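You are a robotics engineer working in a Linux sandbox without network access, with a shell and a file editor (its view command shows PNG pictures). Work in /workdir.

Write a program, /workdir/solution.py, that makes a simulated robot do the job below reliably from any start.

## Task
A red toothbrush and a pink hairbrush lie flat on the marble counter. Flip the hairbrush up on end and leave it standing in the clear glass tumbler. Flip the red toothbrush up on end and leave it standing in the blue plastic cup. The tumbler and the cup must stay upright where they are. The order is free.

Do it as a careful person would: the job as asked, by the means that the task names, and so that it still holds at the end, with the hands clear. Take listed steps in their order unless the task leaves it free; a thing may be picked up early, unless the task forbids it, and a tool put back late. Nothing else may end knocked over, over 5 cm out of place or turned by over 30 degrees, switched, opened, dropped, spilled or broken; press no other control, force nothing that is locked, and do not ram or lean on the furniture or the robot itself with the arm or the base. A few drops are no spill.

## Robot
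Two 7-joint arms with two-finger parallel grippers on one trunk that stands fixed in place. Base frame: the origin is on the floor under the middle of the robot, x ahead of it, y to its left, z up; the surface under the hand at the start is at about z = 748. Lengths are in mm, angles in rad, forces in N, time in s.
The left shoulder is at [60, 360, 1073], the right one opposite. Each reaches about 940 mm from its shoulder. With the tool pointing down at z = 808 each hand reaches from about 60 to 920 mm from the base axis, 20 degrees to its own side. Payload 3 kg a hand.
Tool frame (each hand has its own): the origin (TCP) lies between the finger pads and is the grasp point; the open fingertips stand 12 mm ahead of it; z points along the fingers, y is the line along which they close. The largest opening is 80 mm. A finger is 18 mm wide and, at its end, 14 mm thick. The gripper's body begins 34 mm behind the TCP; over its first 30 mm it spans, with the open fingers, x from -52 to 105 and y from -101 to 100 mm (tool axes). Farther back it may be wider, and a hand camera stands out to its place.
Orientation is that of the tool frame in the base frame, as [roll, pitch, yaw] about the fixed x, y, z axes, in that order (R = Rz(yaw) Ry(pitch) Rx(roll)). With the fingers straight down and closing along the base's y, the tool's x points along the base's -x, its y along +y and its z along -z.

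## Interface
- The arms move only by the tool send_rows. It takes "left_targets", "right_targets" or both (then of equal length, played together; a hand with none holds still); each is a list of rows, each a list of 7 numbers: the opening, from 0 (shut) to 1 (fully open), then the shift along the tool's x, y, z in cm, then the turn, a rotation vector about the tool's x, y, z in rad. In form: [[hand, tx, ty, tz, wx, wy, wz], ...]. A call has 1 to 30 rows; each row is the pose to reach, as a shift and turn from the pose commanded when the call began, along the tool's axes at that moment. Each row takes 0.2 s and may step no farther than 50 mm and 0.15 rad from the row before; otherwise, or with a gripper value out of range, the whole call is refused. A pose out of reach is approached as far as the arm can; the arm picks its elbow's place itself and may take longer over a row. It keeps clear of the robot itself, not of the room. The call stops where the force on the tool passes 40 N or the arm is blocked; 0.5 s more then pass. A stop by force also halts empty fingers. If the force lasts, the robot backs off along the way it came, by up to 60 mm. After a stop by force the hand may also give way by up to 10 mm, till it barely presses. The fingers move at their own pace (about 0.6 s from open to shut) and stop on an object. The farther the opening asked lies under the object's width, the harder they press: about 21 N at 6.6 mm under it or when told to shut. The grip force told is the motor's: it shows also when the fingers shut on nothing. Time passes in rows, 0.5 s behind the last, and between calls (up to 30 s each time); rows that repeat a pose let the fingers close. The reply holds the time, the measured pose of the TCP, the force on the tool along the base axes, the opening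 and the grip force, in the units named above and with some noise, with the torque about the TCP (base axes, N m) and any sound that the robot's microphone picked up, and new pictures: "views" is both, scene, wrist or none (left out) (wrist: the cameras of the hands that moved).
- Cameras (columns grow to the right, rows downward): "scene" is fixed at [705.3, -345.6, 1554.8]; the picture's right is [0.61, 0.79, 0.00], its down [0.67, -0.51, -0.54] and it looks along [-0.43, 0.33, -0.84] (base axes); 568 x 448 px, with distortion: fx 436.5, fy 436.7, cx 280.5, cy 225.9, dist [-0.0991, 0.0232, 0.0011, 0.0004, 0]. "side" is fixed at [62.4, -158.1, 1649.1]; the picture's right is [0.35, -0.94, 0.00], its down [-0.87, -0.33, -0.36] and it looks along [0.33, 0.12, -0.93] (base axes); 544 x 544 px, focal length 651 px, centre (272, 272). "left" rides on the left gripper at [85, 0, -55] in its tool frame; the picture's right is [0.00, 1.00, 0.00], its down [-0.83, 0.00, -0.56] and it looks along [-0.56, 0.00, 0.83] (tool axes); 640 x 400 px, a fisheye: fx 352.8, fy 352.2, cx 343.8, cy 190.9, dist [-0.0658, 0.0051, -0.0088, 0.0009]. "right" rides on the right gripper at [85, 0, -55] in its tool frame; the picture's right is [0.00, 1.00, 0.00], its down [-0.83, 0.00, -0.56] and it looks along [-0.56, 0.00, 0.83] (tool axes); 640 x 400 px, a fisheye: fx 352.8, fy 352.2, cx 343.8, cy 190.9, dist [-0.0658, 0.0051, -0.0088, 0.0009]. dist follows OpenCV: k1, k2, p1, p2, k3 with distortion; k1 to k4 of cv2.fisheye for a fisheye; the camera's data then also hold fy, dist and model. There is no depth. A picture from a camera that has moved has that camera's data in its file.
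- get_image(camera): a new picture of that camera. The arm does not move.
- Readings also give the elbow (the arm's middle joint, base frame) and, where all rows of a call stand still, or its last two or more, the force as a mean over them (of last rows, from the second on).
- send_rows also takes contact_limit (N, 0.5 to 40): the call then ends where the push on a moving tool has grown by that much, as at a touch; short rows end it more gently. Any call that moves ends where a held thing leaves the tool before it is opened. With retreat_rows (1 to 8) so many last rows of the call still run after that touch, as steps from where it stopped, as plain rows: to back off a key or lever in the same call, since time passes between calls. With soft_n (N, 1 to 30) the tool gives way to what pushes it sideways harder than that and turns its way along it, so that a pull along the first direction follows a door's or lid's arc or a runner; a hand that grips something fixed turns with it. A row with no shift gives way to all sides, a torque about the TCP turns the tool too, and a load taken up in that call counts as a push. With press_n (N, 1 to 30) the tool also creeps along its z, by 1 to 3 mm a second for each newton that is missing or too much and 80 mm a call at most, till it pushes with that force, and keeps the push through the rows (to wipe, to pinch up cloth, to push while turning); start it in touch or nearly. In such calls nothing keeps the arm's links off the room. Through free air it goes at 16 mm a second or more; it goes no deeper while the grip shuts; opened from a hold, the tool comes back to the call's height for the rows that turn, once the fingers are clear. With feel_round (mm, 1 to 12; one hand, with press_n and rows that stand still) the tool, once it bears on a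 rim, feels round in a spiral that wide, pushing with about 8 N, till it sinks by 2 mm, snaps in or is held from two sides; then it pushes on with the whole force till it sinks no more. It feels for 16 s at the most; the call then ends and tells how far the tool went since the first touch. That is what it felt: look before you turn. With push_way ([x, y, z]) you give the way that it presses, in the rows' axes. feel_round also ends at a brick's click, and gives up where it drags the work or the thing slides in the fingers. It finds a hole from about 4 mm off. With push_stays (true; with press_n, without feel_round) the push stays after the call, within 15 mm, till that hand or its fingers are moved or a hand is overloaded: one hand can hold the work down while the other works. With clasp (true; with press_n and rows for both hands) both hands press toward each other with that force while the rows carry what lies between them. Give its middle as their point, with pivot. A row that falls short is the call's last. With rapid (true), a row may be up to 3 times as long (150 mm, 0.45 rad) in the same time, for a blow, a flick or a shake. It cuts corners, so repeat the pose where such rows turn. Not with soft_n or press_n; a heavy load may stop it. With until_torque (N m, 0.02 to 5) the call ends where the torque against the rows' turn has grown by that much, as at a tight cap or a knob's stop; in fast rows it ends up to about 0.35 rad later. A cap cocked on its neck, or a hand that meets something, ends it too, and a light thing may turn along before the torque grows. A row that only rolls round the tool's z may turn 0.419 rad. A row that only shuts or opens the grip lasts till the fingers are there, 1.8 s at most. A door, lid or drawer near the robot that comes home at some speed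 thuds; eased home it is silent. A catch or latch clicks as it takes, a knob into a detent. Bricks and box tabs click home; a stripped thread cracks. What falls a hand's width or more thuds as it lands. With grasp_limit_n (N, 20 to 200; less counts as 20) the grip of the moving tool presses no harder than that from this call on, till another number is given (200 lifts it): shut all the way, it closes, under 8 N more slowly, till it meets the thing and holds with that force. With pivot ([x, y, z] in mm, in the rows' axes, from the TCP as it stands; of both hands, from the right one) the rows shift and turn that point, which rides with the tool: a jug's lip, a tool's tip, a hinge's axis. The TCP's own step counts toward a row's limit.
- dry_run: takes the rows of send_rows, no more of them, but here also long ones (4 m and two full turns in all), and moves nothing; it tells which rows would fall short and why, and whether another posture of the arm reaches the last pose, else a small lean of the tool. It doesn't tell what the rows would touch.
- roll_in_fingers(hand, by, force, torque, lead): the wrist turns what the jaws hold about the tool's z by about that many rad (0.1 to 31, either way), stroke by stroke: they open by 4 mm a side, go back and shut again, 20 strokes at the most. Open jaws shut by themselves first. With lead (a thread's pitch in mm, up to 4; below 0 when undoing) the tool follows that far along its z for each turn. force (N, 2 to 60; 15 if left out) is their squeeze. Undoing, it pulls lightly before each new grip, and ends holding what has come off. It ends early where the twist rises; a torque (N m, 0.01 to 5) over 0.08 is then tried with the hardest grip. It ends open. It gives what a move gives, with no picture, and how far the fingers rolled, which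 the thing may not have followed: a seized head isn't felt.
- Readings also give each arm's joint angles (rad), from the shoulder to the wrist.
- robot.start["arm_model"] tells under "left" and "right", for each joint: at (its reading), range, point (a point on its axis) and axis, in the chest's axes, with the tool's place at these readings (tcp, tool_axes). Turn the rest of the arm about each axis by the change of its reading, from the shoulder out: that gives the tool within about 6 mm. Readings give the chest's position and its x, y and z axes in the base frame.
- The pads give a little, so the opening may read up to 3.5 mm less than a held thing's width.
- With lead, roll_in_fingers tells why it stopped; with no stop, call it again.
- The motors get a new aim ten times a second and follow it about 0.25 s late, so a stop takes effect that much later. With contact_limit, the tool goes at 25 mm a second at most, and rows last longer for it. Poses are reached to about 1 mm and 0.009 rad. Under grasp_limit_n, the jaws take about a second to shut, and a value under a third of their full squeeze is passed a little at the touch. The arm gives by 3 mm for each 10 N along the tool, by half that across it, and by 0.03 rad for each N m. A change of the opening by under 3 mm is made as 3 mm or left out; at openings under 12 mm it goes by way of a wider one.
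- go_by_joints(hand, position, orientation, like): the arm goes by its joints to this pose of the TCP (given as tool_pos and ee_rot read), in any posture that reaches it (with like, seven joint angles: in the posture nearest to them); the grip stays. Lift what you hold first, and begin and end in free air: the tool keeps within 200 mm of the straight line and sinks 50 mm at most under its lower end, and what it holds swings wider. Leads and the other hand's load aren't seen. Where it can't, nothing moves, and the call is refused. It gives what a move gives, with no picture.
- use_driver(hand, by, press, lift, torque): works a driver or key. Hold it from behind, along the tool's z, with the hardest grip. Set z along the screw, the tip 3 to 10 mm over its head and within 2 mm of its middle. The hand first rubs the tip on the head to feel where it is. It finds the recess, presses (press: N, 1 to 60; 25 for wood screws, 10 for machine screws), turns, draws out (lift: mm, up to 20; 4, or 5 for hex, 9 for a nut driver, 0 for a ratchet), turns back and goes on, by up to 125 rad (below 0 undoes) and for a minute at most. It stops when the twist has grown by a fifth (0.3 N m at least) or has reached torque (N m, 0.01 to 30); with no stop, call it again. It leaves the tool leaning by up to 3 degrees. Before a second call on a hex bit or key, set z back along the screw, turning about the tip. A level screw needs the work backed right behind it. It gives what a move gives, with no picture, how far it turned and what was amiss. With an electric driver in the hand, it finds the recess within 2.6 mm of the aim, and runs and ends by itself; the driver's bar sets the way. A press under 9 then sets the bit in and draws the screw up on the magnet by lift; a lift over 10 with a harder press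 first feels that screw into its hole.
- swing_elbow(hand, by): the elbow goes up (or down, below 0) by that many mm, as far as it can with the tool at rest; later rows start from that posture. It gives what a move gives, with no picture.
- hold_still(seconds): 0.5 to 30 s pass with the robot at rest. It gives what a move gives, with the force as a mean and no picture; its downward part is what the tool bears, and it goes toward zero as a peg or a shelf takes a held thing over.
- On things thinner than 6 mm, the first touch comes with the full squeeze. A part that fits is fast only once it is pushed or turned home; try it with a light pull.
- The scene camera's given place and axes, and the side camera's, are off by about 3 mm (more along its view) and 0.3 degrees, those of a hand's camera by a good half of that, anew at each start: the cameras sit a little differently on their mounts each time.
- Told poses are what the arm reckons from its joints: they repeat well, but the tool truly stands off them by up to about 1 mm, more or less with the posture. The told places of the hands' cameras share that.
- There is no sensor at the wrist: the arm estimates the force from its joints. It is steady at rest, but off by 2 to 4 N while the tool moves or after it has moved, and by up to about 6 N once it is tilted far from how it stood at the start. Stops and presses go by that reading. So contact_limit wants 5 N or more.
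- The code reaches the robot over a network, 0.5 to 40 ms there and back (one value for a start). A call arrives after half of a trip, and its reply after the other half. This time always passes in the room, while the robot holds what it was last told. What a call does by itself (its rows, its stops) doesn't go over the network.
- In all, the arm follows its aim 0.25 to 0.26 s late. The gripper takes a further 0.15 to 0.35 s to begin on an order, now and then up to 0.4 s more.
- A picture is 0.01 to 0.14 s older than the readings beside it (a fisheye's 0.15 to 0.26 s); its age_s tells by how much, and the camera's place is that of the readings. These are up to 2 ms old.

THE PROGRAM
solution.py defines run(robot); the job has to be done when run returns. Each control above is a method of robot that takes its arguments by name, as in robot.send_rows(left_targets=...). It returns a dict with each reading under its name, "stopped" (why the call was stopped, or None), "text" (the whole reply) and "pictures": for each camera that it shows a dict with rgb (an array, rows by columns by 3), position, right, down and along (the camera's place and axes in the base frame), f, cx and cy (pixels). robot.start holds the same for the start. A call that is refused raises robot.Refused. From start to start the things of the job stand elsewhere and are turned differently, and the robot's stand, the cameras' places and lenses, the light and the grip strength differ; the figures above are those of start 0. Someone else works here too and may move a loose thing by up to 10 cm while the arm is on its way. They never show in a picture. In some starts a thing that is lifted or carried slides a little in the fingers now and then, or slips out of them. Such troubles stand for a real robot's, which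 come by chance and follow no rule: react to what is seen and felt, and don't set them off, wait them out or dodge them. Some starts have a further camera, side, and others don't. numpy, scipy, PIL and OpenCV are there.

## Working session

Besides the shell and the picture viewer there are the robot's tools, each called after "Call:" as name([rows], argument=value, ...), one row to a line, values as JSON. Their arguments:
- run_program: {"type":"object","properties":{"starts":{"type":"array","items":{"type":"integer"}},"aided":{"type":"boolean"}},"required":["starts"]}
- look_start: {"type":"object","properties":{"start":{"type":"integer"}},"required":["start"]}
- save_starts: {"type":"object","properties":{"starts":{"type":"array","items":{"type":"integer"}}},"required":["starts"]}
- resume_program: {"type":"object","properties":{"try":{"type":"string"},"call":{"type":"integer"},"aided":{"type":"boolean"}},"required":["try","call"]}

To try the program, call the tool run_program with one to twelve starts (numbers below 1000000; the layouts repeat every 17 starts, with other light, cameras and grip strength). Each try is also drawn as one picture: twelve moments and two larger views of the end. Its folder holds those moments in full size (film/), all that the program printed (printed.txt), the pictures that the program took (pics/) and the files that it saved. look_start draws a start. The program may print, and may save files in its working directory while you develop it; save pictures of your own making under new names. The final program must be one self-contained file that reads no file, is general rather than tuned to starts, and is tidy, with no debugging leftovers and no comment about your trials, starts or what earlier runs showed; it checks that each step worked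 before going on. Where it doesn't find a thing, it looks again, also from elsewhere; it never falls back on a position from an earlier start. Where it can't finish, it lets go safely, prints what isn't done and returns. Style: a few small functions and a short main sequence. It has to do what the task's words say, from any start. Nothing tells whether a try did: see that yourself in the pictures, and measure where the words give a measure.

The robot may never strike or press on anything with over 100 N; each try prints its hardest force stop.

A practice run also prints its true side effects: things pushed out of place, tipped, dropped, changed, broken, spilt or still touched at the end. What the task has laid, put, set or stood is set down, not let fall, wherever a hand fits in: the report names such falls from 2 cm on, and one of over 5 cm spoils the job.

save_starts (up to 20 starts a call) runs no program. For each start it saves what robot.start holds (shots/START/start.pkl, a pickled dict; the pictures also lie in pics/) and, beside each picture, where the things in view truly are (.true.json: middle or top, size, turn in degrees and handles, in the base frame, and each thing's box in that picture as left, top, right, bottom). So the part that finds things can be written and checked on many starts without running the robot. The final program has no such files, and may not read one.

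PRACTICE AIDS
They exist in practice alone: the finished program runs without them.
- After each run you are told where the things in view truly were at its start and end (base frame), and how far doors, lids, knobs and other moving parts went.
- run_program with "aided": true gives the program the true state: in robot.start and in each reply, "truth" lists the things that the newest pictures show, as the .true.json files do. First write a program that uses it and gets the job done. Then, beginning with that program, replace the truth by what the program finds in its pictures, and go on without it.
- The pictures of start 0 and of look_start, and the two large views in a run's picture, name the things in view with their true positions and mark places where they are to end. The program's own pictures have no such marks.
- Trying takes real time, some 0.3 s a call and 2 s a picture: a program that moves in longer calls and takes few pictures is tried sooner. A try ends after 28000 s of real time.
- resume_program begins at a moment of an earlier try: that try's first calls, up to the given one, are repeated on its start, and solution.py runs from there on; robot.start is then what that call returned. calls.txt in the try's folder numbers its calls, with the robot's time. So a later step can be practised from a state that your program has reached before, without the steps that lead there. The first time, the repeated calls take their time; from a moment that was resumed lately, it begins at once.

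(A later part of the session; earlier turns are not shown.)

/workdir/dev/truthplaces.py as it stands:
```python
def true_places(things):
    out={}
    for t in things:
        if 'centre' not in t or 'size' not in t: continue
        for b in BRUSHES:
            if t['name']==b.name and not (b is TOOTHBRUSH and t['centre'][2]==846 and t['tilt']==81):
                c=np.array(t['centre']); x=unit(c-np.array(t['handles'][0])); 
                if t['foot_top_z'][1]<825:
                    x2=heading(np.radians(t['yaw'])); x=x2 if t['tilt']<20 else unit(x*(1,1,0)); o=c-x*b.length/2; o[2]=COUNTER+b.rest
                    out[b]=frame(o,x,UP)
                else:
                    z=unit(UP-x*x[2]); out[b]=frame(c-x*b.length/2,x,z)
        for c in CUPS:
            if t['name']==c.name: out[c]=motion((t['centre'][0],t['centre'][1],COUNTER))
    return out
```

View /workdir/pics/a.png

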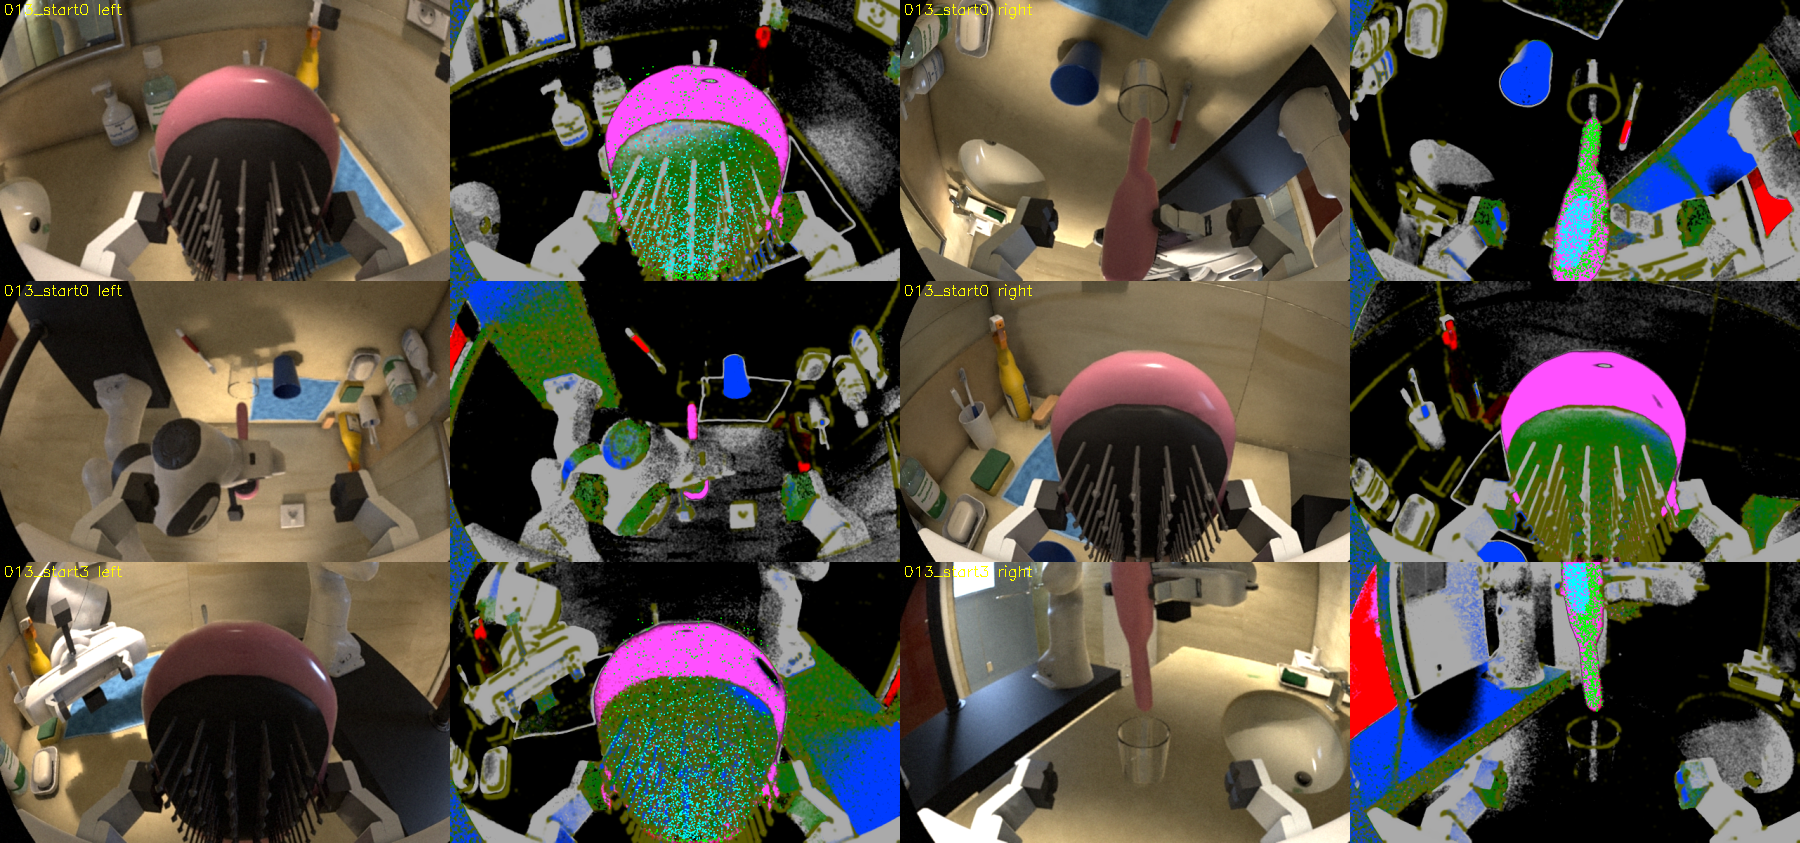

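```bash
cd /workdir && ls && wc -l parts/*.py dev/*.py && cat build.sh && cat parts/a_head.py parts/b_robot.py
```

```text
__pycache__
build.sh
dev
parts
pics
runs
shots
solution.py
start0
  226 parts/a_head.py
  179 parts/b_robot.py
  255 parts/c_sight.py
  228 parts/d_plan.py
  244 parts/e_job.py
   66 dev/aided_job.py
   27 dev/base.py
   32 dev/cam.py
   41 dev/colours.py
   16 dev/findtest.py
   24 dev/griptest.py
   25 dev/kin.py
   36 dev/load.py
   17 dev/plantest.py
   18 dev/replay.py
   26 dev/shape.py
   12 dev/sheet.py
   42 dev/simjob.py
   13 dev/t.py
   64 dev/tail.py
   15 dev/truthplaces.py
 1606 total
#!/bin/bash
cd /workdir; cat parts/*.py > solution.py
[ "$1" = dev ] && { echo; echo; cat dev/truthplaces.py dev/tail.py; } >> solution.py
python -m py_compile solution.py && wc -l solution.py
"""Stand the toothbrush in the plastic cup and the hairbrush in the tumbler.

Lengths are in mm, angles in rad, poses are 4x4 matrices in the base frame. A brush's own frame
has its origin at the end of the handle, x toward the head and z toward the bristles.
"""
from dataclasses import dataclass
from functools import cached_property
from itertools import product

import cv2
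import numpy as np
from scipy.spatial.distance import cdist
from scipy.spatial.transform import Rotation

COUNTER = 748.0
UP = np.array([0.0, 0.0, 1.0])
OTHER = {"left": "right", "right": "left"}
FULL_OPENING = 80.0
MIN_GAP = 5.0


@dataclass(frozen=True, eq=False)
class Cup:
    name: str
    rim: float          # outer radius at the top
    foot: float         # outer radius at the bottom
    height: float
    floor: float        # height of the inside of the bottom
    colour: str
    clear: bool         # only the rim shows

    @cached_property
    def skin(self):
        """Small spheres that make up what shows of the cup, by colour."""
        if self.clear:
            return {self.colour: ring(self.rim - 1.5, self.height - 1, 2.3)}
        wall = [ring(np.interp(z, (0, self.height), (self.foot, self.rim)) - 3.5, z, 3.8)
                for z in np.linspace(3.5, self.height - 3.5, 19)]
        return {self.colour: np.vstack(wall + [ring(radius, 0, 5) for radius in (4, 11, 18)])}


@dataclass(frozen=True, eq=False)
class Brush:
    name: str
    cup: Cup
    outline: tuple      # rows of x, half width, half thickness
    bristles: tuple     # spheres (x, y, z, radius) that cover them
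    tuft: tuple         # spheres that make up what shows of them
    colours: tuple      # of the handle's grip, and of the bristles and whatever else is left
    coloured: tuple     # the stretch of x that has the first colour
    rest: float         # height of the axis when it lies flat
    holds: tuple        # where to hold it for standing it up
    handles: tuple      # where else it can be held to shift it
    tilts: tuple        # leans of the hand toward the head, in degrees
    opening: float
    tip_gap: float      # between the fingertips and the counter
    clearance: float    # height over the grasp at which the fingers are still above it
    heel: float         # how far off the cup's middle the handle's end is set
    lean: float         # lean from upright at which it is let go, in degrees
    repose: float       # lean at which it rests on the rim, in degrees

    @property
    def length(self):
        return self.outline[-1][0]

    def half_size(self, x):
        stations, widths, heights = np.transpose(self.outline)
        return np.interp(x, stations, widths), np.interp(x, stations, heights)

    @cached_property
    def skin(self):
        """Small spheres that make up the brush, by colour."""
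        first, second = [], list(self.tuft)
        for x in np.arange(3, self.length - 2, 2.5):
            width, height = self.half_size(x)
            radius = min(height, x, self.length - x)
            spare = max(width - radius, 0)
            part = first if self.coloured[0] <= x <= self.coloured[1] else second
            part += [(x, y, 0, radius) for y in np.linspace(-spare, spare, int(spare / 4) + 2)]
        return dict(zip(self.colours, (np.array(first), np.array(second, float))))

    @cached_property
    def balls(self):
        """A few spheres (x, y, z, radius) that cover the brush."""
        rows = list(self.bristles)
        for x in np.linspace(8, self.length - 8, 13):
            width, height = self.half_size(x)
            rows += [(x, y, 0, height + 2) for y in {-max(width - height - 2, 0), max(width - height - 2, 0)}]
        return np.array(rows, float)


TUMBLER = Cup("tumbler", rim=39.5, foot=35.0, height=92.0, floor=12.0, colour="line", clear=True)
BEAKER = Cup("plastic cup", rim=36.5, foot=28.0, height=100.0, floor=4.0, colour="blue", clear=False)
TOOTHBRUSH = Brush(
    "toothbrush", BEAKER,
    outline=((0, 4, 4), (8, 6.5, 5.5), (55, 7.5, 6), (96, 5.5, 5), (150, 3.8, 3.5), (162, 6, 3), (190, 5, 3)),
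    bristles=((168, 0, 7, 8), (182, 0, 7, 8)),
    tuft=tuple((x, 0, 7, 5.5) for x in range(164, 184, 3)),
    colours=("red", "white"), coloured=(25, 96),
    rest=5.0, holds=(138, 128, 146), handles=(85, 55, 25, 174, 10), tilts=(10, 0, 20, 30),
    opening=34.0, tip_gap=1.0, clearance=25.0, heel=14.0, lean=22.0, repose=29.0)
HAIRBRUSH = Brush(
    "hairbrush", TUMBLER,
    outline=((0, 4, 4), (4, 10, 7), (12, 13.5, 9), (50, 14.5, 9), (98, 12, 8), (122, 27, 8), (168, 34, 8),
             (210, 30, 8), (226, 19, 8), (234, 4, 6)),
    bristles=tuple((x, y, 18, 17) for x in (155, 182, 209) for y in (-11, 11)),
    tuft=tuple((177 + x, y, 3, 13) for y, reach in ((-14, 20), (-7, 31), (0, 33), (7, 31), (14, 20))
               for x in np.linspace(-reach, reach, 9)),
    colours=("pink", "black"), coloured=(0, 234),
    rest=9.0, holds=(168, 150, 136), handles=(85, 55, 25), tilts=(0, 8, -8, 16),
    opening=80.0, tip_gap=3.0, clearance=45.0, heel=15.0, lean=25.0, repose=35.0)
BRUSHES, CUPS = (TOOTHBRUSH, HAIRBRUSH), (BEAKER, TUMBLER)

# The cloth lies against the wall on the right. These are measured from its near right corner.
CLOTH = "cloth"
CLOTH_SIZE = 285.0
FRONT_EDGE = -262.0
BASIN_MIDDLE, BASIN_RADII = np.array([200.0, 922.0]), np.array([175.0, 208.0])


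class Setback(Exception):
    """A step did not work; the job goes on with a new look."""


# ---------------------------------------------------------------- geometry

def unit(v):
    return v / np.maximum(np.linalg.norm(v, axis=-1, keepdims=True), 1e-9)


def heading(angle):
    return np.stack([np.cos(angle), np.sin(angle), np.zeros_like(angle)], -1)


def ring(radius, height, thickness):
    """Overlapping spheres on a level circle."""
    angles = np.linspace(0, 2 * np.pi, int(5 * radius / thickness) + 1, endpoint=False)
    return np.c_[radius * heading(angles) + height * UP, np.full(len(angles), thickness)]


def frame(origin, x, z):
    """Poses from an origin and two square unit axes; all three may be arrays of them."""
    origin, x, z = np.broadcast_arrays(origin, x, z)
    pose = np.zeros(origin.shape[:-1] + (4, 4))
    pose[..., :3, :] = np.stack([x, np.cross(z, x), z, origin], -1)
    pose[..., 3, 3] = 1
    return pose


def motion(shift=(0, 0, 0), turn=(0, 0, 0)):
    """Poses from a shift and a rotation vector, or from arrays of them."""
    axes = Rotation.from_rotvec(turn).as_matrix()
    return frame(np.asarray(shift, float), axes[..., 0], axes[..., 2])


def raised(pose, height):
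    return motion(height * UP) @ pose


def carried(poses, points):
    """The points (m, 3) as each of the poses places them."""
    return points @ np.swapaxes(poses[..., :3, :3], -1, -2) + poses[..., None, :3, 3]


def placed(poses, balls):
    """The spheres (m, 4) as each of the poses places them."""
    centres = carried(poses, balls[:, :3])
    return np.concatenate([centres, np.broadcast_to(balls[:, 3:], centres.shape[:-1] + (1,))], -1)


def step_between(a, b):
    """Shift and rotation vector that lead from pose a to pose b, in a's axes."""
    change = np.linalg.inv(a) @ b
    return change[..., :3, 3], Rotation.from_matrix(change[..., :3, :3]).as_rotvec()


def blend(a, b, share):
    shift, turn = step_between(a, b)
    return a @ motion(shift * share, turn * share)


def ball_gap(balls, others):
    """Least gap from each set of spheres (n, m, 4) to the other spheres (k, 4)."""
    flat = balls.reshape(-1, 4)
    gaps = (cdist(flat[:, :3], others[:, :3]) - others[:, 3]).min(1) - flat[:, 3]
    return gaps.reshape(balls.shape[:-1]).min(-1)




def standing_pose(brush, cup_pose, toward, lean, heel, height):
    """The brush in or over its cup, leaning toward a heading with its back first."""
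    out = heading(np.asarray(toward, float))
    origin = cup_pose[:3, 3] - heel * out + (brush.cup.floor + height) * UP
    return frame(origin, np.sin(lean) * out + np.cos(lean) * UP, np.sin(lean) * UP - np.cos(lean) * out)


def ends(thing, poses):
    """Both ends of a brush, or twice the middle of a cup's foot."""
    return carried(poses, np.array([[0, 0, 0], [getattr(thing, "length", 0), 0, 0]]))


def apart(thing, a, b):
    """How far the thing's ends lie apart in two poses."""
    return np.linalg.norm(ends(thing, a) - ends(thing, b), axis=-1).max(-1)


def inland(places, points):
    """How far points lie from the counter's front edge and the basin; below zero they are over a drop."""
    if CLOTH not in places:
        return np.zeros(points.shape[:-1])
    spots = points[..., :2] - places[CLOTH][:2, 3]
    basin = (np.linalg.norm((spots - BASIN_MIDDLE) / BASIN_RADII, axis=-1) - 1) * BASIN_RADII.min()
    return np.minimum(spots[..., 0] - FRONT_EDGE, basin)


def upright(pose):
    return pose[2, 0] > 0.55


def stands(places, brush):
    """Whether the brush stands on the bottom of its cup."""
    if brush not in places or brush.cup not in places:
        return False
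    x, y, z = places[brush][:3, 3] - places[brush.cup][:3, 3]
    return upright(places[brush]) and np.hypot(x, y) < brush.cup.rim and z < brush.cup.floor + 25
# ---------------------------------------------------------------- the robot

CAMERA = frame(np.array([85.0, 0, -55]), np.array([0.0, 1, 0]), unit(np.array([-0.56, 0, 0.83])))
MAST = np.array([(-120, 0, z, 45) for z in range(780, 1700, 70)], float)
NOTHING = np.zeros((0, 4))
HAND_BODY = 49
PARKED = np.array([0.0, -0.75, 0.0, 2.35, 0.0, 1.65, 0.0])
SEEDS = np.array([(swing, 0.1, 0.4 - swing, 2.2, roll, 1.4, turn)
                  for swing, roll, turn in product((-0.5, 0.3, 1.0), (-1.4, 0.0, 1.4), (-2.2, 0.6))])


def hand_balls(opening):
    """Spheres that cover the gripper, in the tool frame."""
    rows = [(x, y, -43, 9) for x in (-10, 10) for y in np.linspace(-93, 93, 13)]
    rows += [(0, y, z, 21) for y in np.linspace(-81, 81, 7) for z in (-62, -86)]
    rows += [(-41, y, z, 15) for y in (-6, 6) for z in (-53, -68)]
    rows += [(89, 0, -65, 22), (62, 0, -79, 10), (40, 0, -87, 10), (0, 0, -105, 38), (0, 0, -140, 52)]
    for side in (-1, 1):
        rows += [(0, side * y, -112, 18) for y in (55, 85)]
        rows += [(0, side * (opening / 2 + y), z, r) for y, z, r in ((7, 3, 10), (14, -11, 10), (19, -26, 12))]
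    return np.array(rows, float)


class Arm:
    """Kinematics and shape of one arm, and the grasps it has tried; postures come in arrays (n, 7)."""

    def __init__(self, model, chest):
        self.tried = []
        self.at = np.array(model["at"])
        self.low, self.high = np.transpose(model["range"])
        self.points = np.array(model["point"]) + chest
        self.axes = unit(np.array(model["axis"]))
        x, _, z = unit(np.array(model["tool_axes"]))
        self.tool = frame(np.array(model["tcp"]) + chest, unit(x - z * (x @ z)), z)
        _, shoulder, upper, elbow, wrist, _, flange = self.points
        housing = flange + z * ((wrist - flange) @ z)
        back = self.axes[4] * np.sign(self.axes[4] @ (elbow - wrist))
        inward = -np.sign(shoulder[1]) * self.axes[5]
        self.column = np.array([(*shoulder[:2], z, r) for z, r in ((790, 105), (880, 75), (970, 75), (1073, 100))])
        self.shape = [(link, np.array([(*centre, radius) for centre, radius in balls])) for link, balls in (
            (2, [(shoulder + (upper - shoulder) * share, 75) for share in (0.35, 0.65)]),
            (3, [(upper, 70), (elbow + 50 * self.axes[3], 68), (elbow - 50 * self.axes[3], 68)]),
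            (5, [(wrist + back * far, 70) for far in (384, 300, 220)]
             + [(wrist + back * far + inward * aside, radius)
                for far, aside, radius in ((150, 60, 52), (80, 80, 50), (0, 75, 66))]),
            (6, [(wrist, 66), (housing, 62), (housing - 35 * z, 56), (housing + 35 * z, 56)]))]

    def links(self, postures):
        """How far each link, the base first, is moved from where the model has it."""
        moves = [np.tile(np.eye(4), (len(postures), 1, 1))]
        for angle, axis, point in zip((postures - self.at).T, self.axes, self.points):
            turn = motion(turn=np.outer(angle, axis))
            turn[:, :3, 3] = point - turn[:, :3, :3] @ point
            moves.append(moves[-1] @ turn)
        return np.stack(moves, 1)

    def tool_poses(self, postures):
        return self.links(postures)[:, 7] @ self.tool

    def balls(self, postures, hand):
        """Spheres that cover the moving links, and last the hand's, in each posture."""
        links = self.links(postures)
        parts = [placed(links[:, link], balls) for link, balls in self.shape]
        return np.concatenate(parts + [placed(links[:, 7] @ self.tool, hand)], 1)

    def solve(self, poses, postures, rounds):
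        """The postures for these tool poses that least joint motion leads to, and which got there."""
        for _ in range(rounds):
            links = self.links(postures)
            tools, turns = links[:, 7] @ self.tool, links[:, :7, :3, :3]
            axes = np.einsum("njab,jb->nja", turns, self.axes)
            points = np.einsum("njab,jb->nja", turns, self.points) + links[:, :7, :3, 3]
            jacobian = np.concatenate([np.cross(axes, tools[:, None, :3, 3] - points) / 300, axes], 2)
            twist = Rotation.from_matrix(poses[..., :3, :3] @ np.swapaxes(tools[:, :3, :3], 1, 2)).as_rotvec()
            error = np.c_[(poses[..., :3, 3] - tools[:, :3, 3]) / 300, twist]
            square = np.swapaxes(jacobian, 1, 2) @ jacobian + 1e-3 * np.eye(6)
            step = (jacobian @ np.linalg.solve(square, error[..., None]))[..., 0]
            step /= np.maximum(1, np.abs(step).max(1, keepdims=True) / 0.5)
            postures = np.clip(postures + step, self.low + 0.04, self.high - 0.04)
        return postures, np.linalg.norm(error, axis=1) < 0.005


class Room:
    """What a moving arm has to keep clear of.

    A wall bounds the counter on the right, and bottles stand along its back. It counts as free only as
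    far as the things and the cloth lie on it.
    """

    def __init__(self, places, without=(), extra=NOTHING):
        spots = np.vstack([(735, -525, 0)] + [
            pose[:3, 3] + (CLOTH_SIZE - 15, 0, 0) if thing == CLOTH else ends(thing, pose) + (50, -15, 0)
            for thing, pose in places.items()])
        self.far_limit, self.right_limit = spots[:, 0].max(), spots[:, 1].min()
        here = {thing: pose for thing, pose in places.items() if thing not in without}
        self.cups = [(cup, here[cup][:2, 3]) for cup in CUPS if cup in here]
        self.balls = np.vstack([MAST, extra] + [placed(here[b], b.balls) for b in BRUSHES if b in here])

    def gap(self, balls):
        """Least gap between each set of spheres (n, m, 4) and the room."""
        x, y, z, radius = np.moveaxis(balls, -1, 0)
        gaps = [z - COUNTER + 12, y - self.right_limit, self.far_limit - x]
        for cup, middle in self.cups:
            out, over = np.hypot(x - middle[0], y - middle[1]) - cup.rim, z - COUNTER - cup.height
            gaps.append(np.hypot(np.maximum(out, 0), np.maximum(over, 0)) + np.minimum(np.maximum(out, over), 0))
        return np.minimum((np.min(gaps, 0) - radius).min(-1), ball_gap(balls, self.balls))

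    def arm_gap(self, arm, postures, hand):
        """Least gap of the arm, in each posture, to the room and to its own column."""
        balls = arm.balls(postures, hand)
        return np.minimum(self.gap(balls), ball_gap(balls[:, 8:], arm.column) - 10)


class Rig:
    """The robot with its latest readings."""

    def __init__(self, robot):
        self.robot, self.now = robot, robot.start
        chest = np.array(robot.start["chest position"])
        self.arms = {hand: Arm(robot.start["arm_model"][hand], chest) for hand in OTHER}
        self.opening = {hand: FULL_OPENING for hand in OTHER}

    def pose(self, hand):
        axes = Rotation.from_euler("xyz", self.now[hand + "_ee_rot"]).as_matrix()
        return frame(np.array(self.now[hand + "_tool_pos"]), axes[:, 0], axes[:, 2])

    def posture(self, hand):
        return np.array(self.now[hand + "_joint angles"])

    def width(self, hand):
        return self.now[hand + "_width"]

    def holds(self, hand):
        return self.opening[hand] == 0 and self.width(hand) > 2.5

    def body(self, hand, postures=None, pad=0.0):
        """Spheres (k, 4) that cover an arm as it stands, or in all of the given postures."""
        arm = self.arms[hand]
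        postures = self.posture(hand) if postures is None else postures
        moving = arm.balls(np.atleast_2d(postures), hand_balls(self.width(hand))).reshape(-1, 4)
        return np.vstack([arm.column, moving]) + (0, 0, 0, pad)

    def send(self, hand, rows, **options):
        share = self.opening[hand] / FULL_OPENING
        self.now = self.robot.send_rows(**{hand + "_targets": [[share, *map(float, row)] for row in rows]}, **options)
        return not self.now["stopped"]

    def grip(self, hand, opening):
        self.opening[hand] = opening
        self.send(hand, np.zeros((5, 6)))

    def slide(self, hand, pose, step=25.0, **options):
        """Move the tool straight to a pose; tell whether it got there unhindered."""
        shift, turn = step_between(self.pose(hand), pose)
        count = int(np.clip(np.ceil(max(np.linalg.norm(shift) / step, np.linalg.norm(turn) / 0.08)), 1, 29))
        shares = np.r_[np.arange(1, count + 1) / count, 1]
        free = self.send(hand, np.outer(shares, np.r_[shift / 10, turn]), **options)
        shift, turn = step_between(self.pose(hand), pose)
        return free and np.linalg.norm(shift) < 5 and np.linalg.norm(turn) < 0.05

    def swing(self, hand, route, stride=1.3):
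        """Move the arm by its joints through the postures of a route, in shorter moves where refused."""
        for goal in route:
            start = self.posture(hand)
            count = int(np.ceil((np.abs(goal - start).max() - 0.03) / stride))
            postures = np.linspace(start, goal, count + 1)
            for posture, pose in list(zip(postures, self.arms[hand].tool_poses(postures)))[1:]:
                try:
                    self.now = self.robot.go_by_joints(
                        hand=hand, position=pose[:3, 3].tolist(), like=posture.tolist(),
                        orientation=Rotation.from_matrix(pose[:3, :3]).as_euler("xyz").tolist())
                except self.robot.Refused as refusal:
                    if stride < 0.2:
                        raise Setback(f"the {hand} arm was refused its way: {refusal}")
                    self.swing(hand, [posture], stride / 3)
                if self.now["stopped"]:
                    raise Setback(f"the {hand} arm was stopped: {self.now['stopped']}")
                if self.opening[hand] == 0 and not self.holds(hand):
                    raise Setback("the brush slipped out of the fingers")
```

```bash
cd /workdir && cat parts/c_sight.py
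```

```text
# ---------------------------------------------------------------- seeing

GOOD_MATCH = {TUMBLER: 0.4, BEAKER: 0.7, TOOTHBRUSH: 0.6, HAIRBRUSH: 0.65}


def ramp(value, low, high):
    return np.clip((value - low) / (high - low), 0, 1)


def colour_maps(rgb):
    """How much each pixel looks like each colour of the things, judged against the beige counter."""
    logs = np.log(cv2.GaussianBlur(rgb.astype(np.float32), (0, 0), 0.8) + 5)
    red, blue, light = logs[..., 0] - logs[..., 1], logs[..., 2] - logs[..., 1], logs[..., 1]
    beige = (np.abs(red - 0.13) < 0.15) & (np.abs(blue + 0.33) < 0.17) & (light > 3.4)
    red, blue, light = (part - (np.median(part[beige]) if beige.any() else usual)
                        for part, usual in ((red, 0.13), (blue, -0.33), (light, 4.4)))
    groove = cv2.morphologyEx(light, cv2.MORPH_BLACKHAT, np.ones((7, 7)))
    least = np.minimum.reduce
    maps = {"red": least([ramp(red, 0.12, 0.42), ramp(red - blue, -0.05, 0.2)]),
            "pink": least([ramp(red, 0.07, 0.25), ramp(blue, 0.05, 0.23), ramp(red - blue, 0.4, 0.2)]),
            "blue": least([ramp(blue - red, 0.25, 0.55), ramp(red + blue, 0.08, 0.2), ramp(light, -0.1, -0.4)]),
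            "white": least([ramp(blue, 0.03, 0.13), ramp(blue, 0.45, 0.33), ramp(red, 0.12, 0.04)]),
            "black": least([ramp(light, -0.6, -1.1), ramp(blue, 0.0, 0.1), ramp(blue, 0.5, 0.4)]),
            "cloth": least([ramp(blue - red, 0.6, 0.9), ramp(red + blue, 0.2, 0.1), ramp(light, -1.0, -0.6)]),
            "line": cv2.GaussianBlur(cv2.dilate(ramp(groove, 0.07, 0.22), np.ones((3, 3))), (0, 0), 1)}
    return {name: share.astype(np.float32) for name, share in maps.items()}


class View:
    """One picture, with the parts of the robot that may hide things in it."""

    def __init__(self, picture, screens):
        self.picture, self.screens, self.origin = picture, screens, picture["position"]
        self.axes = np.array([picture[axis] for axis in ("right", "down", "along")])
        self.colours = colour_maps(picture["rgb"])

    def pixels(self, points):
        """Columns and rows of the points, and which of them lie in the picture."""
        picture = self.picture
        x, y, z = np.moveaxis(((points - self.origin) @ self.axes.T).astype(np.float32), -1, 0)
        k = [float(value) for value in picture.get("dist", np.zeros(5))]
        if picture.get("model") == "fisheye":
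            off_axis = np.hypot(x, y) + 1e-6
            angle = np.arctan2(off_axis, z)
            square = angle * angle
            scale = angle / off_axis * (1 + square * (k[0] + square * (k[1] + square * (k[2] + square * k[3]))))
            u, v, ahead = x * scale, y * scale, angle < 1.1
        else:
            x, y = x / np.maximum(z, 1), y / np.maximum(z, 1)
            square = np.minimum(x * x + y * y, 2)
            scale = 1 + square * (k[0] + square * (k[1] + square * k[4])) + 2 * (k[2] * y + k[3] * x)
            u, v, ahead = x * scale + k[3] * square, y * scale + k[2] * square, square < 1.2
        u, v = u * picture["f"] + picture["cx"], v * picture.get("fy", picture["f"]) + picture["cy"]
        rows, columns, _ = picture["rgb"].shape
        return u, v, ahead & (u > 1) & (v > 1) & (u < columns - 2) & (v < rows - 2)

    def sample(self, colours, points):
        """The share of each colour at the points (n, m, 3)."""
        u, v, _ = self.pixels(points)
        return np.array([cv2.remap(self.colours[colour], u.astype(np.float32), v.astype(np.float32),
                                   cv2.INTER_LINEAR, borderMode=cv2.BORDER_REPLICATE) for colour in colours])

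    def shows(self, points, screens=NOTHING, reach=np.inf):
        """Which of the points (m, 3) are in the picture and not hidden."""
        reach = np.minimum(reach, np.linalg.norm(points - self.origin, axis=1))
        return self.pixels(points)[2] & (first_hit(self.origin, points, np.vstack([self.screens, screens])) > reach)

    def weight(self, points):
        """Near views count for more."""
        return 1 / (1 + ((points - self.origin) ** 2).sum(-1) / 300 ** 2)


def first_hit(origin, points, balls):
    """How far from the origin the ray through each point first meets one of the spheres."""
    centres = (balls[:, :3] - origin).astype(np.float32)
    along = unit(points - origin).astype(np.float32) @ centres.T
    chord = along ** 2 - ((centres ** 2).sum(1) - balls[:, 3] ** 2).astype(np.float32)
    depth = along - np.sqrt(np.maximum(chord, 0))
    return np.where((chord > 0) & (depth > 0), depth, np.inf).min(1, initial=np.inf)


def pattern(thing, pose, origin, count=700):
    """What a thing looks like from a point.

    Returns probe points on and around it in its own frame, how far off its surface is met on the way to
    each, and for each of its colours a weight that is positive where it should show and negative elsewhere.
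    """
    skin = np.vstack(list(thing.skin.values()))
    random = np.random.default_rng(0)
    balls = skin[random.integers(len(skin), size=count)]
    origin = carried(np.linalg.inv(pose), origin[None])[0]
    aside = unit(np.cross(balls[:, :3] - origin, random.normal(size=(count, 3))))
    probes = balls[:, :3] + aside * random.uniform(0, balls[:, 3:] + 11)
    depths = np.array([first_hit(origin, probes, part) for part in thing.skin.values()])
    inside = np.isfinite(depths) & (depths == depths.min(0))
    outside = ~inside & (np.isinf(depths.min(0)) | (np.arange(len(depths)) == 0)[:, None])
    weights = inside / (inside.sum(1, keepdims=True) + 5) - outside / (outside.sum(1, keepdims=True) + 5)
    return probes, depths.min(0), weights * np.array([1.0, 0.6])[:len(weights), None]


class Likeness:
    """Rates how well poses near a given one agree with the views; 1 is a perfect match."""

    def __init__(self, views, thing, pose, screens):
        self.colours, self.parts, self.seen, total = list(thing.skin), [], 0.0, 1e-6
        for view in views:
            probes, depths, weights = pattern(thing, pose, view.origin)
            points = carried(pose, probes)
            shown = view.shows(points, screens, depths)
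            share = np.maximum(weights[:, shown], 0).sum() / np.maximum(weights, 0).sum()
            if share > 0.1:
                weights = weights[:, shown] * view.weight(points.mean(0))
                self.parts.append((view, probes[shown], weights))
                self.seen, total = max(self.seen, share), total + np.maximum(weights, 0).sum()
        self.total = total

    def __call__(self, poses):
        return sum((np.einsum("cnm,cm->n", view.sample(self.colours, carried(poses, probes)), weights)
                    for view, probes, weights in self.parts), np.zeros(len(poses))) / self.total


@dataclass
class Sighting:
    pose: np.ndarray
    match: float        # agreement with the pictures, up to 1
    seen: float         # the largest share of the thing that one view shows
    evidence: float     # grows with the match and with how much is seen from how near

    @property
    def sure(self):
        return self.match > 0.35 and self.seen > 0.3 and self.evidence > 0.04


def fit(views, thing, pose, spread, screens=NOTHING, pivot=None):
    """Refine a pose, by shifts and turns of about the given spread in the axes of the pivot."""
    if pivot is None:
        pivot = pose @ motion((getattr(thing, "length", 0) / 2, 0, 0))
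    random, local = np.random.default_rng(0), np.linalg.inv(pivot) @ pose
    mean, scatter = np.zeros(6), np.eye(6)
    for turn in range(15):
        if turn % 5 == 0:
            likeness = Likeness(views, thing, pose, screens)
            if not likeness.parts:
                break
        steps = random.multivariate_normal(mean, scatter, 60) * (np.array(spread) > 0)
        steps[0] = mean
        poses = pivot @ motion(*np.hsplit(steps * spread, 2)) @ local
        best = steps[np.argsort(0.004 * (steps ** 2).sum(1) - likeness(poses))[:10]]
        scatter = 0.35 * scatter + 0.065 * (best - mean).T @ (best - mean)
        mean = best.mean(0)
        pose = pivot @ motion(*np.hsplit(mean * spread, 2)) @ local
    match = likeness(pose[None])[0]
    return Sighting(pose, match, likeness.seen, (match - 0.25) * likeness.total)


GRID = 3.0
PLAN_VIEW = np.stack(np.meshgrid(np.arange(150, 1050, GRID), np.arange(-720, 800, GRID), 0, indexing="ij"), -1)[:, :, 0]


def plan_maps(views, colours, height):
    """The colours on a level plane over the counter, as all views together show them."""
    points = PLAN_VIEW + (COUNTER + height) * UP
    coarse = points[2::5, 2::5]
    sums, total = 0, 0.02
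    for view in views:
        shown = view.shows(coarse.reshape(-1, 3)).reshape(coarse.shape[:2]) * view.weight(coarse)
        weight = cv2.resize(cv2.erode(shown, np.ones((2, 2))), points.shape[1::-1])
        sums, total = sums + weight * view.sample(colours, points), total + weight
    return (sums / total).astype(np.float32)


def resting_guesses(views, thing, count=4):
    """The likeliest poses of a thing that rests on the counter, from a search of the whole of it."""
    is_brush = thing in BRUSHES
    rest = motion((-thing.length / 2, 0, thing.rest)) if is_brush else np.eye(4)
    probes, _, weights = pattern(thing, rest, 3000 * UP, 3000)
    maps = plan_maps(views, list(thing.skin), thing.rest + 3 if is_brush else thing.height)
    turns = motion(turn=np.outer(np.arange(0, 2 * np.pi, np.pi / 24) if is_brush else [0], UP)) @ rest
    scores = np.zeros((len(turns), *maps.shape[1:]), np.float32)
    for score, cells in zip(scores, np.rint(carried(turns, probes)[..., :2] / GRID).astype(int)):
        reach = np.abs(cells).max()
        for colour, weight in zip(maps, weights):
            kernel = np.zeros((2 * reach + 1,) * 2, np.float32)
            np.add.at(kernel, tuple((cells + reach).T), weight)
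            score += cv2.filter2D(colour, -1, kernel, borderType=cv2.BORDER_CONSTANT)
    best, guesses = scores.max(0), []
    for _ in range(count):
        cell = np.unravel_index(best.argmax(), best.shape)
        guesses.append(motion(PLAN_VIEW[cell] + COUNTER * UP) @ turns[scores[:, cell[0], cell[1]].argmax()])
        best[np.linalg.norm(PLAN_VIEW - PLAN_VIEW[cell], axis=-1) < 40] = -1
    return guesses


def standing_guesses(views, brush, cup_pose, screens, count=3):
    """The likeliest poses of a brush that leans in its cup."""
    poses = standing_pose(brush, cup_pose, np.arange(0, 2 * np.pi, np.pi / 10), np.radians(brush.repose),
                          brush.heel + 5, 2)
    scores = [Likeness(views, brush, pose, screens)(pose[None])[0] for pose in poses]
    return list(poses[np.argsort(scores)[-count:]])


def screens_of(places, thing):
    """Spheres that cover the other things that may hide this one."""
    solid = {BEAKER: BEAKER.skin["blue"], TOOTHBRUSH: TOOTHBRUSH.balls, HAIRBRUSH: HAIRBRUSH.balls}
    return np.vstack([NOTHING] + [placed(places[other], balls) for other, balls in solid.items()
                                  if other in places and other is not thing])


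def settle(views, thing, guess, screens):
    """Refine a guess in those ways in which the thing can move where it rests."""
    if thing in CUPS:
        return fit(views, thing, guess, (6, 6, 0, 0, 0, 0), screens)
    return fit(views, thing, guess, (4, 5, 5, 0.4, 0.08, 0.1) if upright(guess) else (7, 6, 0, 0, 0, 0.08), screens)


def locate(views, places, thing):
    """Find a thing, first where it last was and then anywhere; note its place and tell whether it was found."""
    screens, sightings = screens_of(places, thing), []
    if thing in places:
        sightings.append(settle(views, thing, places[thing], screens))
    if not any(sighting.sure and sighting.match > GOOD_MATCH[thing] for sighting in sightings):
        guesses = resting_guesses(views, thing)
        if thing in BRUSHES and thing.cup in places:
            guesses += standing_guesses(views, thing, places[thing.cup], screens)
        sightings += [settle(views, thing, guess, screens) for guess in guesses]
    best = max(sightings, key=lambda sighting: sighting.evidence)
    if thing in BRUSHES and not upright(best.pose):
        reverse = best.pose @ motion((sum(thing.coloured), 0, 0), np.pi * UP)
        best = max(best, settle(views, thing, reverse, screens), key=lambda sighting: sighting.evidence)
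    if best.sure:
        places[thing] = best.pose
    return best.sure


def find_held(views, brush, tool, hold, screens):
    """A held brush's pose; it may have slid or swivelled between the finger pads."""
    sightings = []
    for swivel in (0, 0.25, -0.25, 0.5, -0.5, 0.8, -0.8):
        guess = tool @ motion(turn=(0, swivel, 0)) @ hold
        sightings.append(fit(views, brush, guess, (5, 0.7, 2.5, 0.06, 0.08, 0.015), screens, tool))
        if sightings[0].match > GOOD_MATCH[brush]:
            break
    return max(sightings, key=lambda sighting: sighting.evidence)


def locate_cloth(views, places):
    """Note the cloth's near right corner, if the cloth shows."""
    mask = (plan_maps(views, ["cloth"], 2)[0] > 0.5).astype(np.uint8)
    count, _, boxes, _ = cv2.connectedComponentsWithStats(cv2.morphologyEx(mask, cv2.MORPH_OPEN, np.ones((5, 5))))
    if count > 1:
        column, row, _, _, area = max(boxes[1:], key=lambda box: box[4])
        if area * GRID ** 2 > 150 ** 2:
            places[CLOTH] = motion(PLAN_VIEW[row, column] + COUNTER * UP)
```

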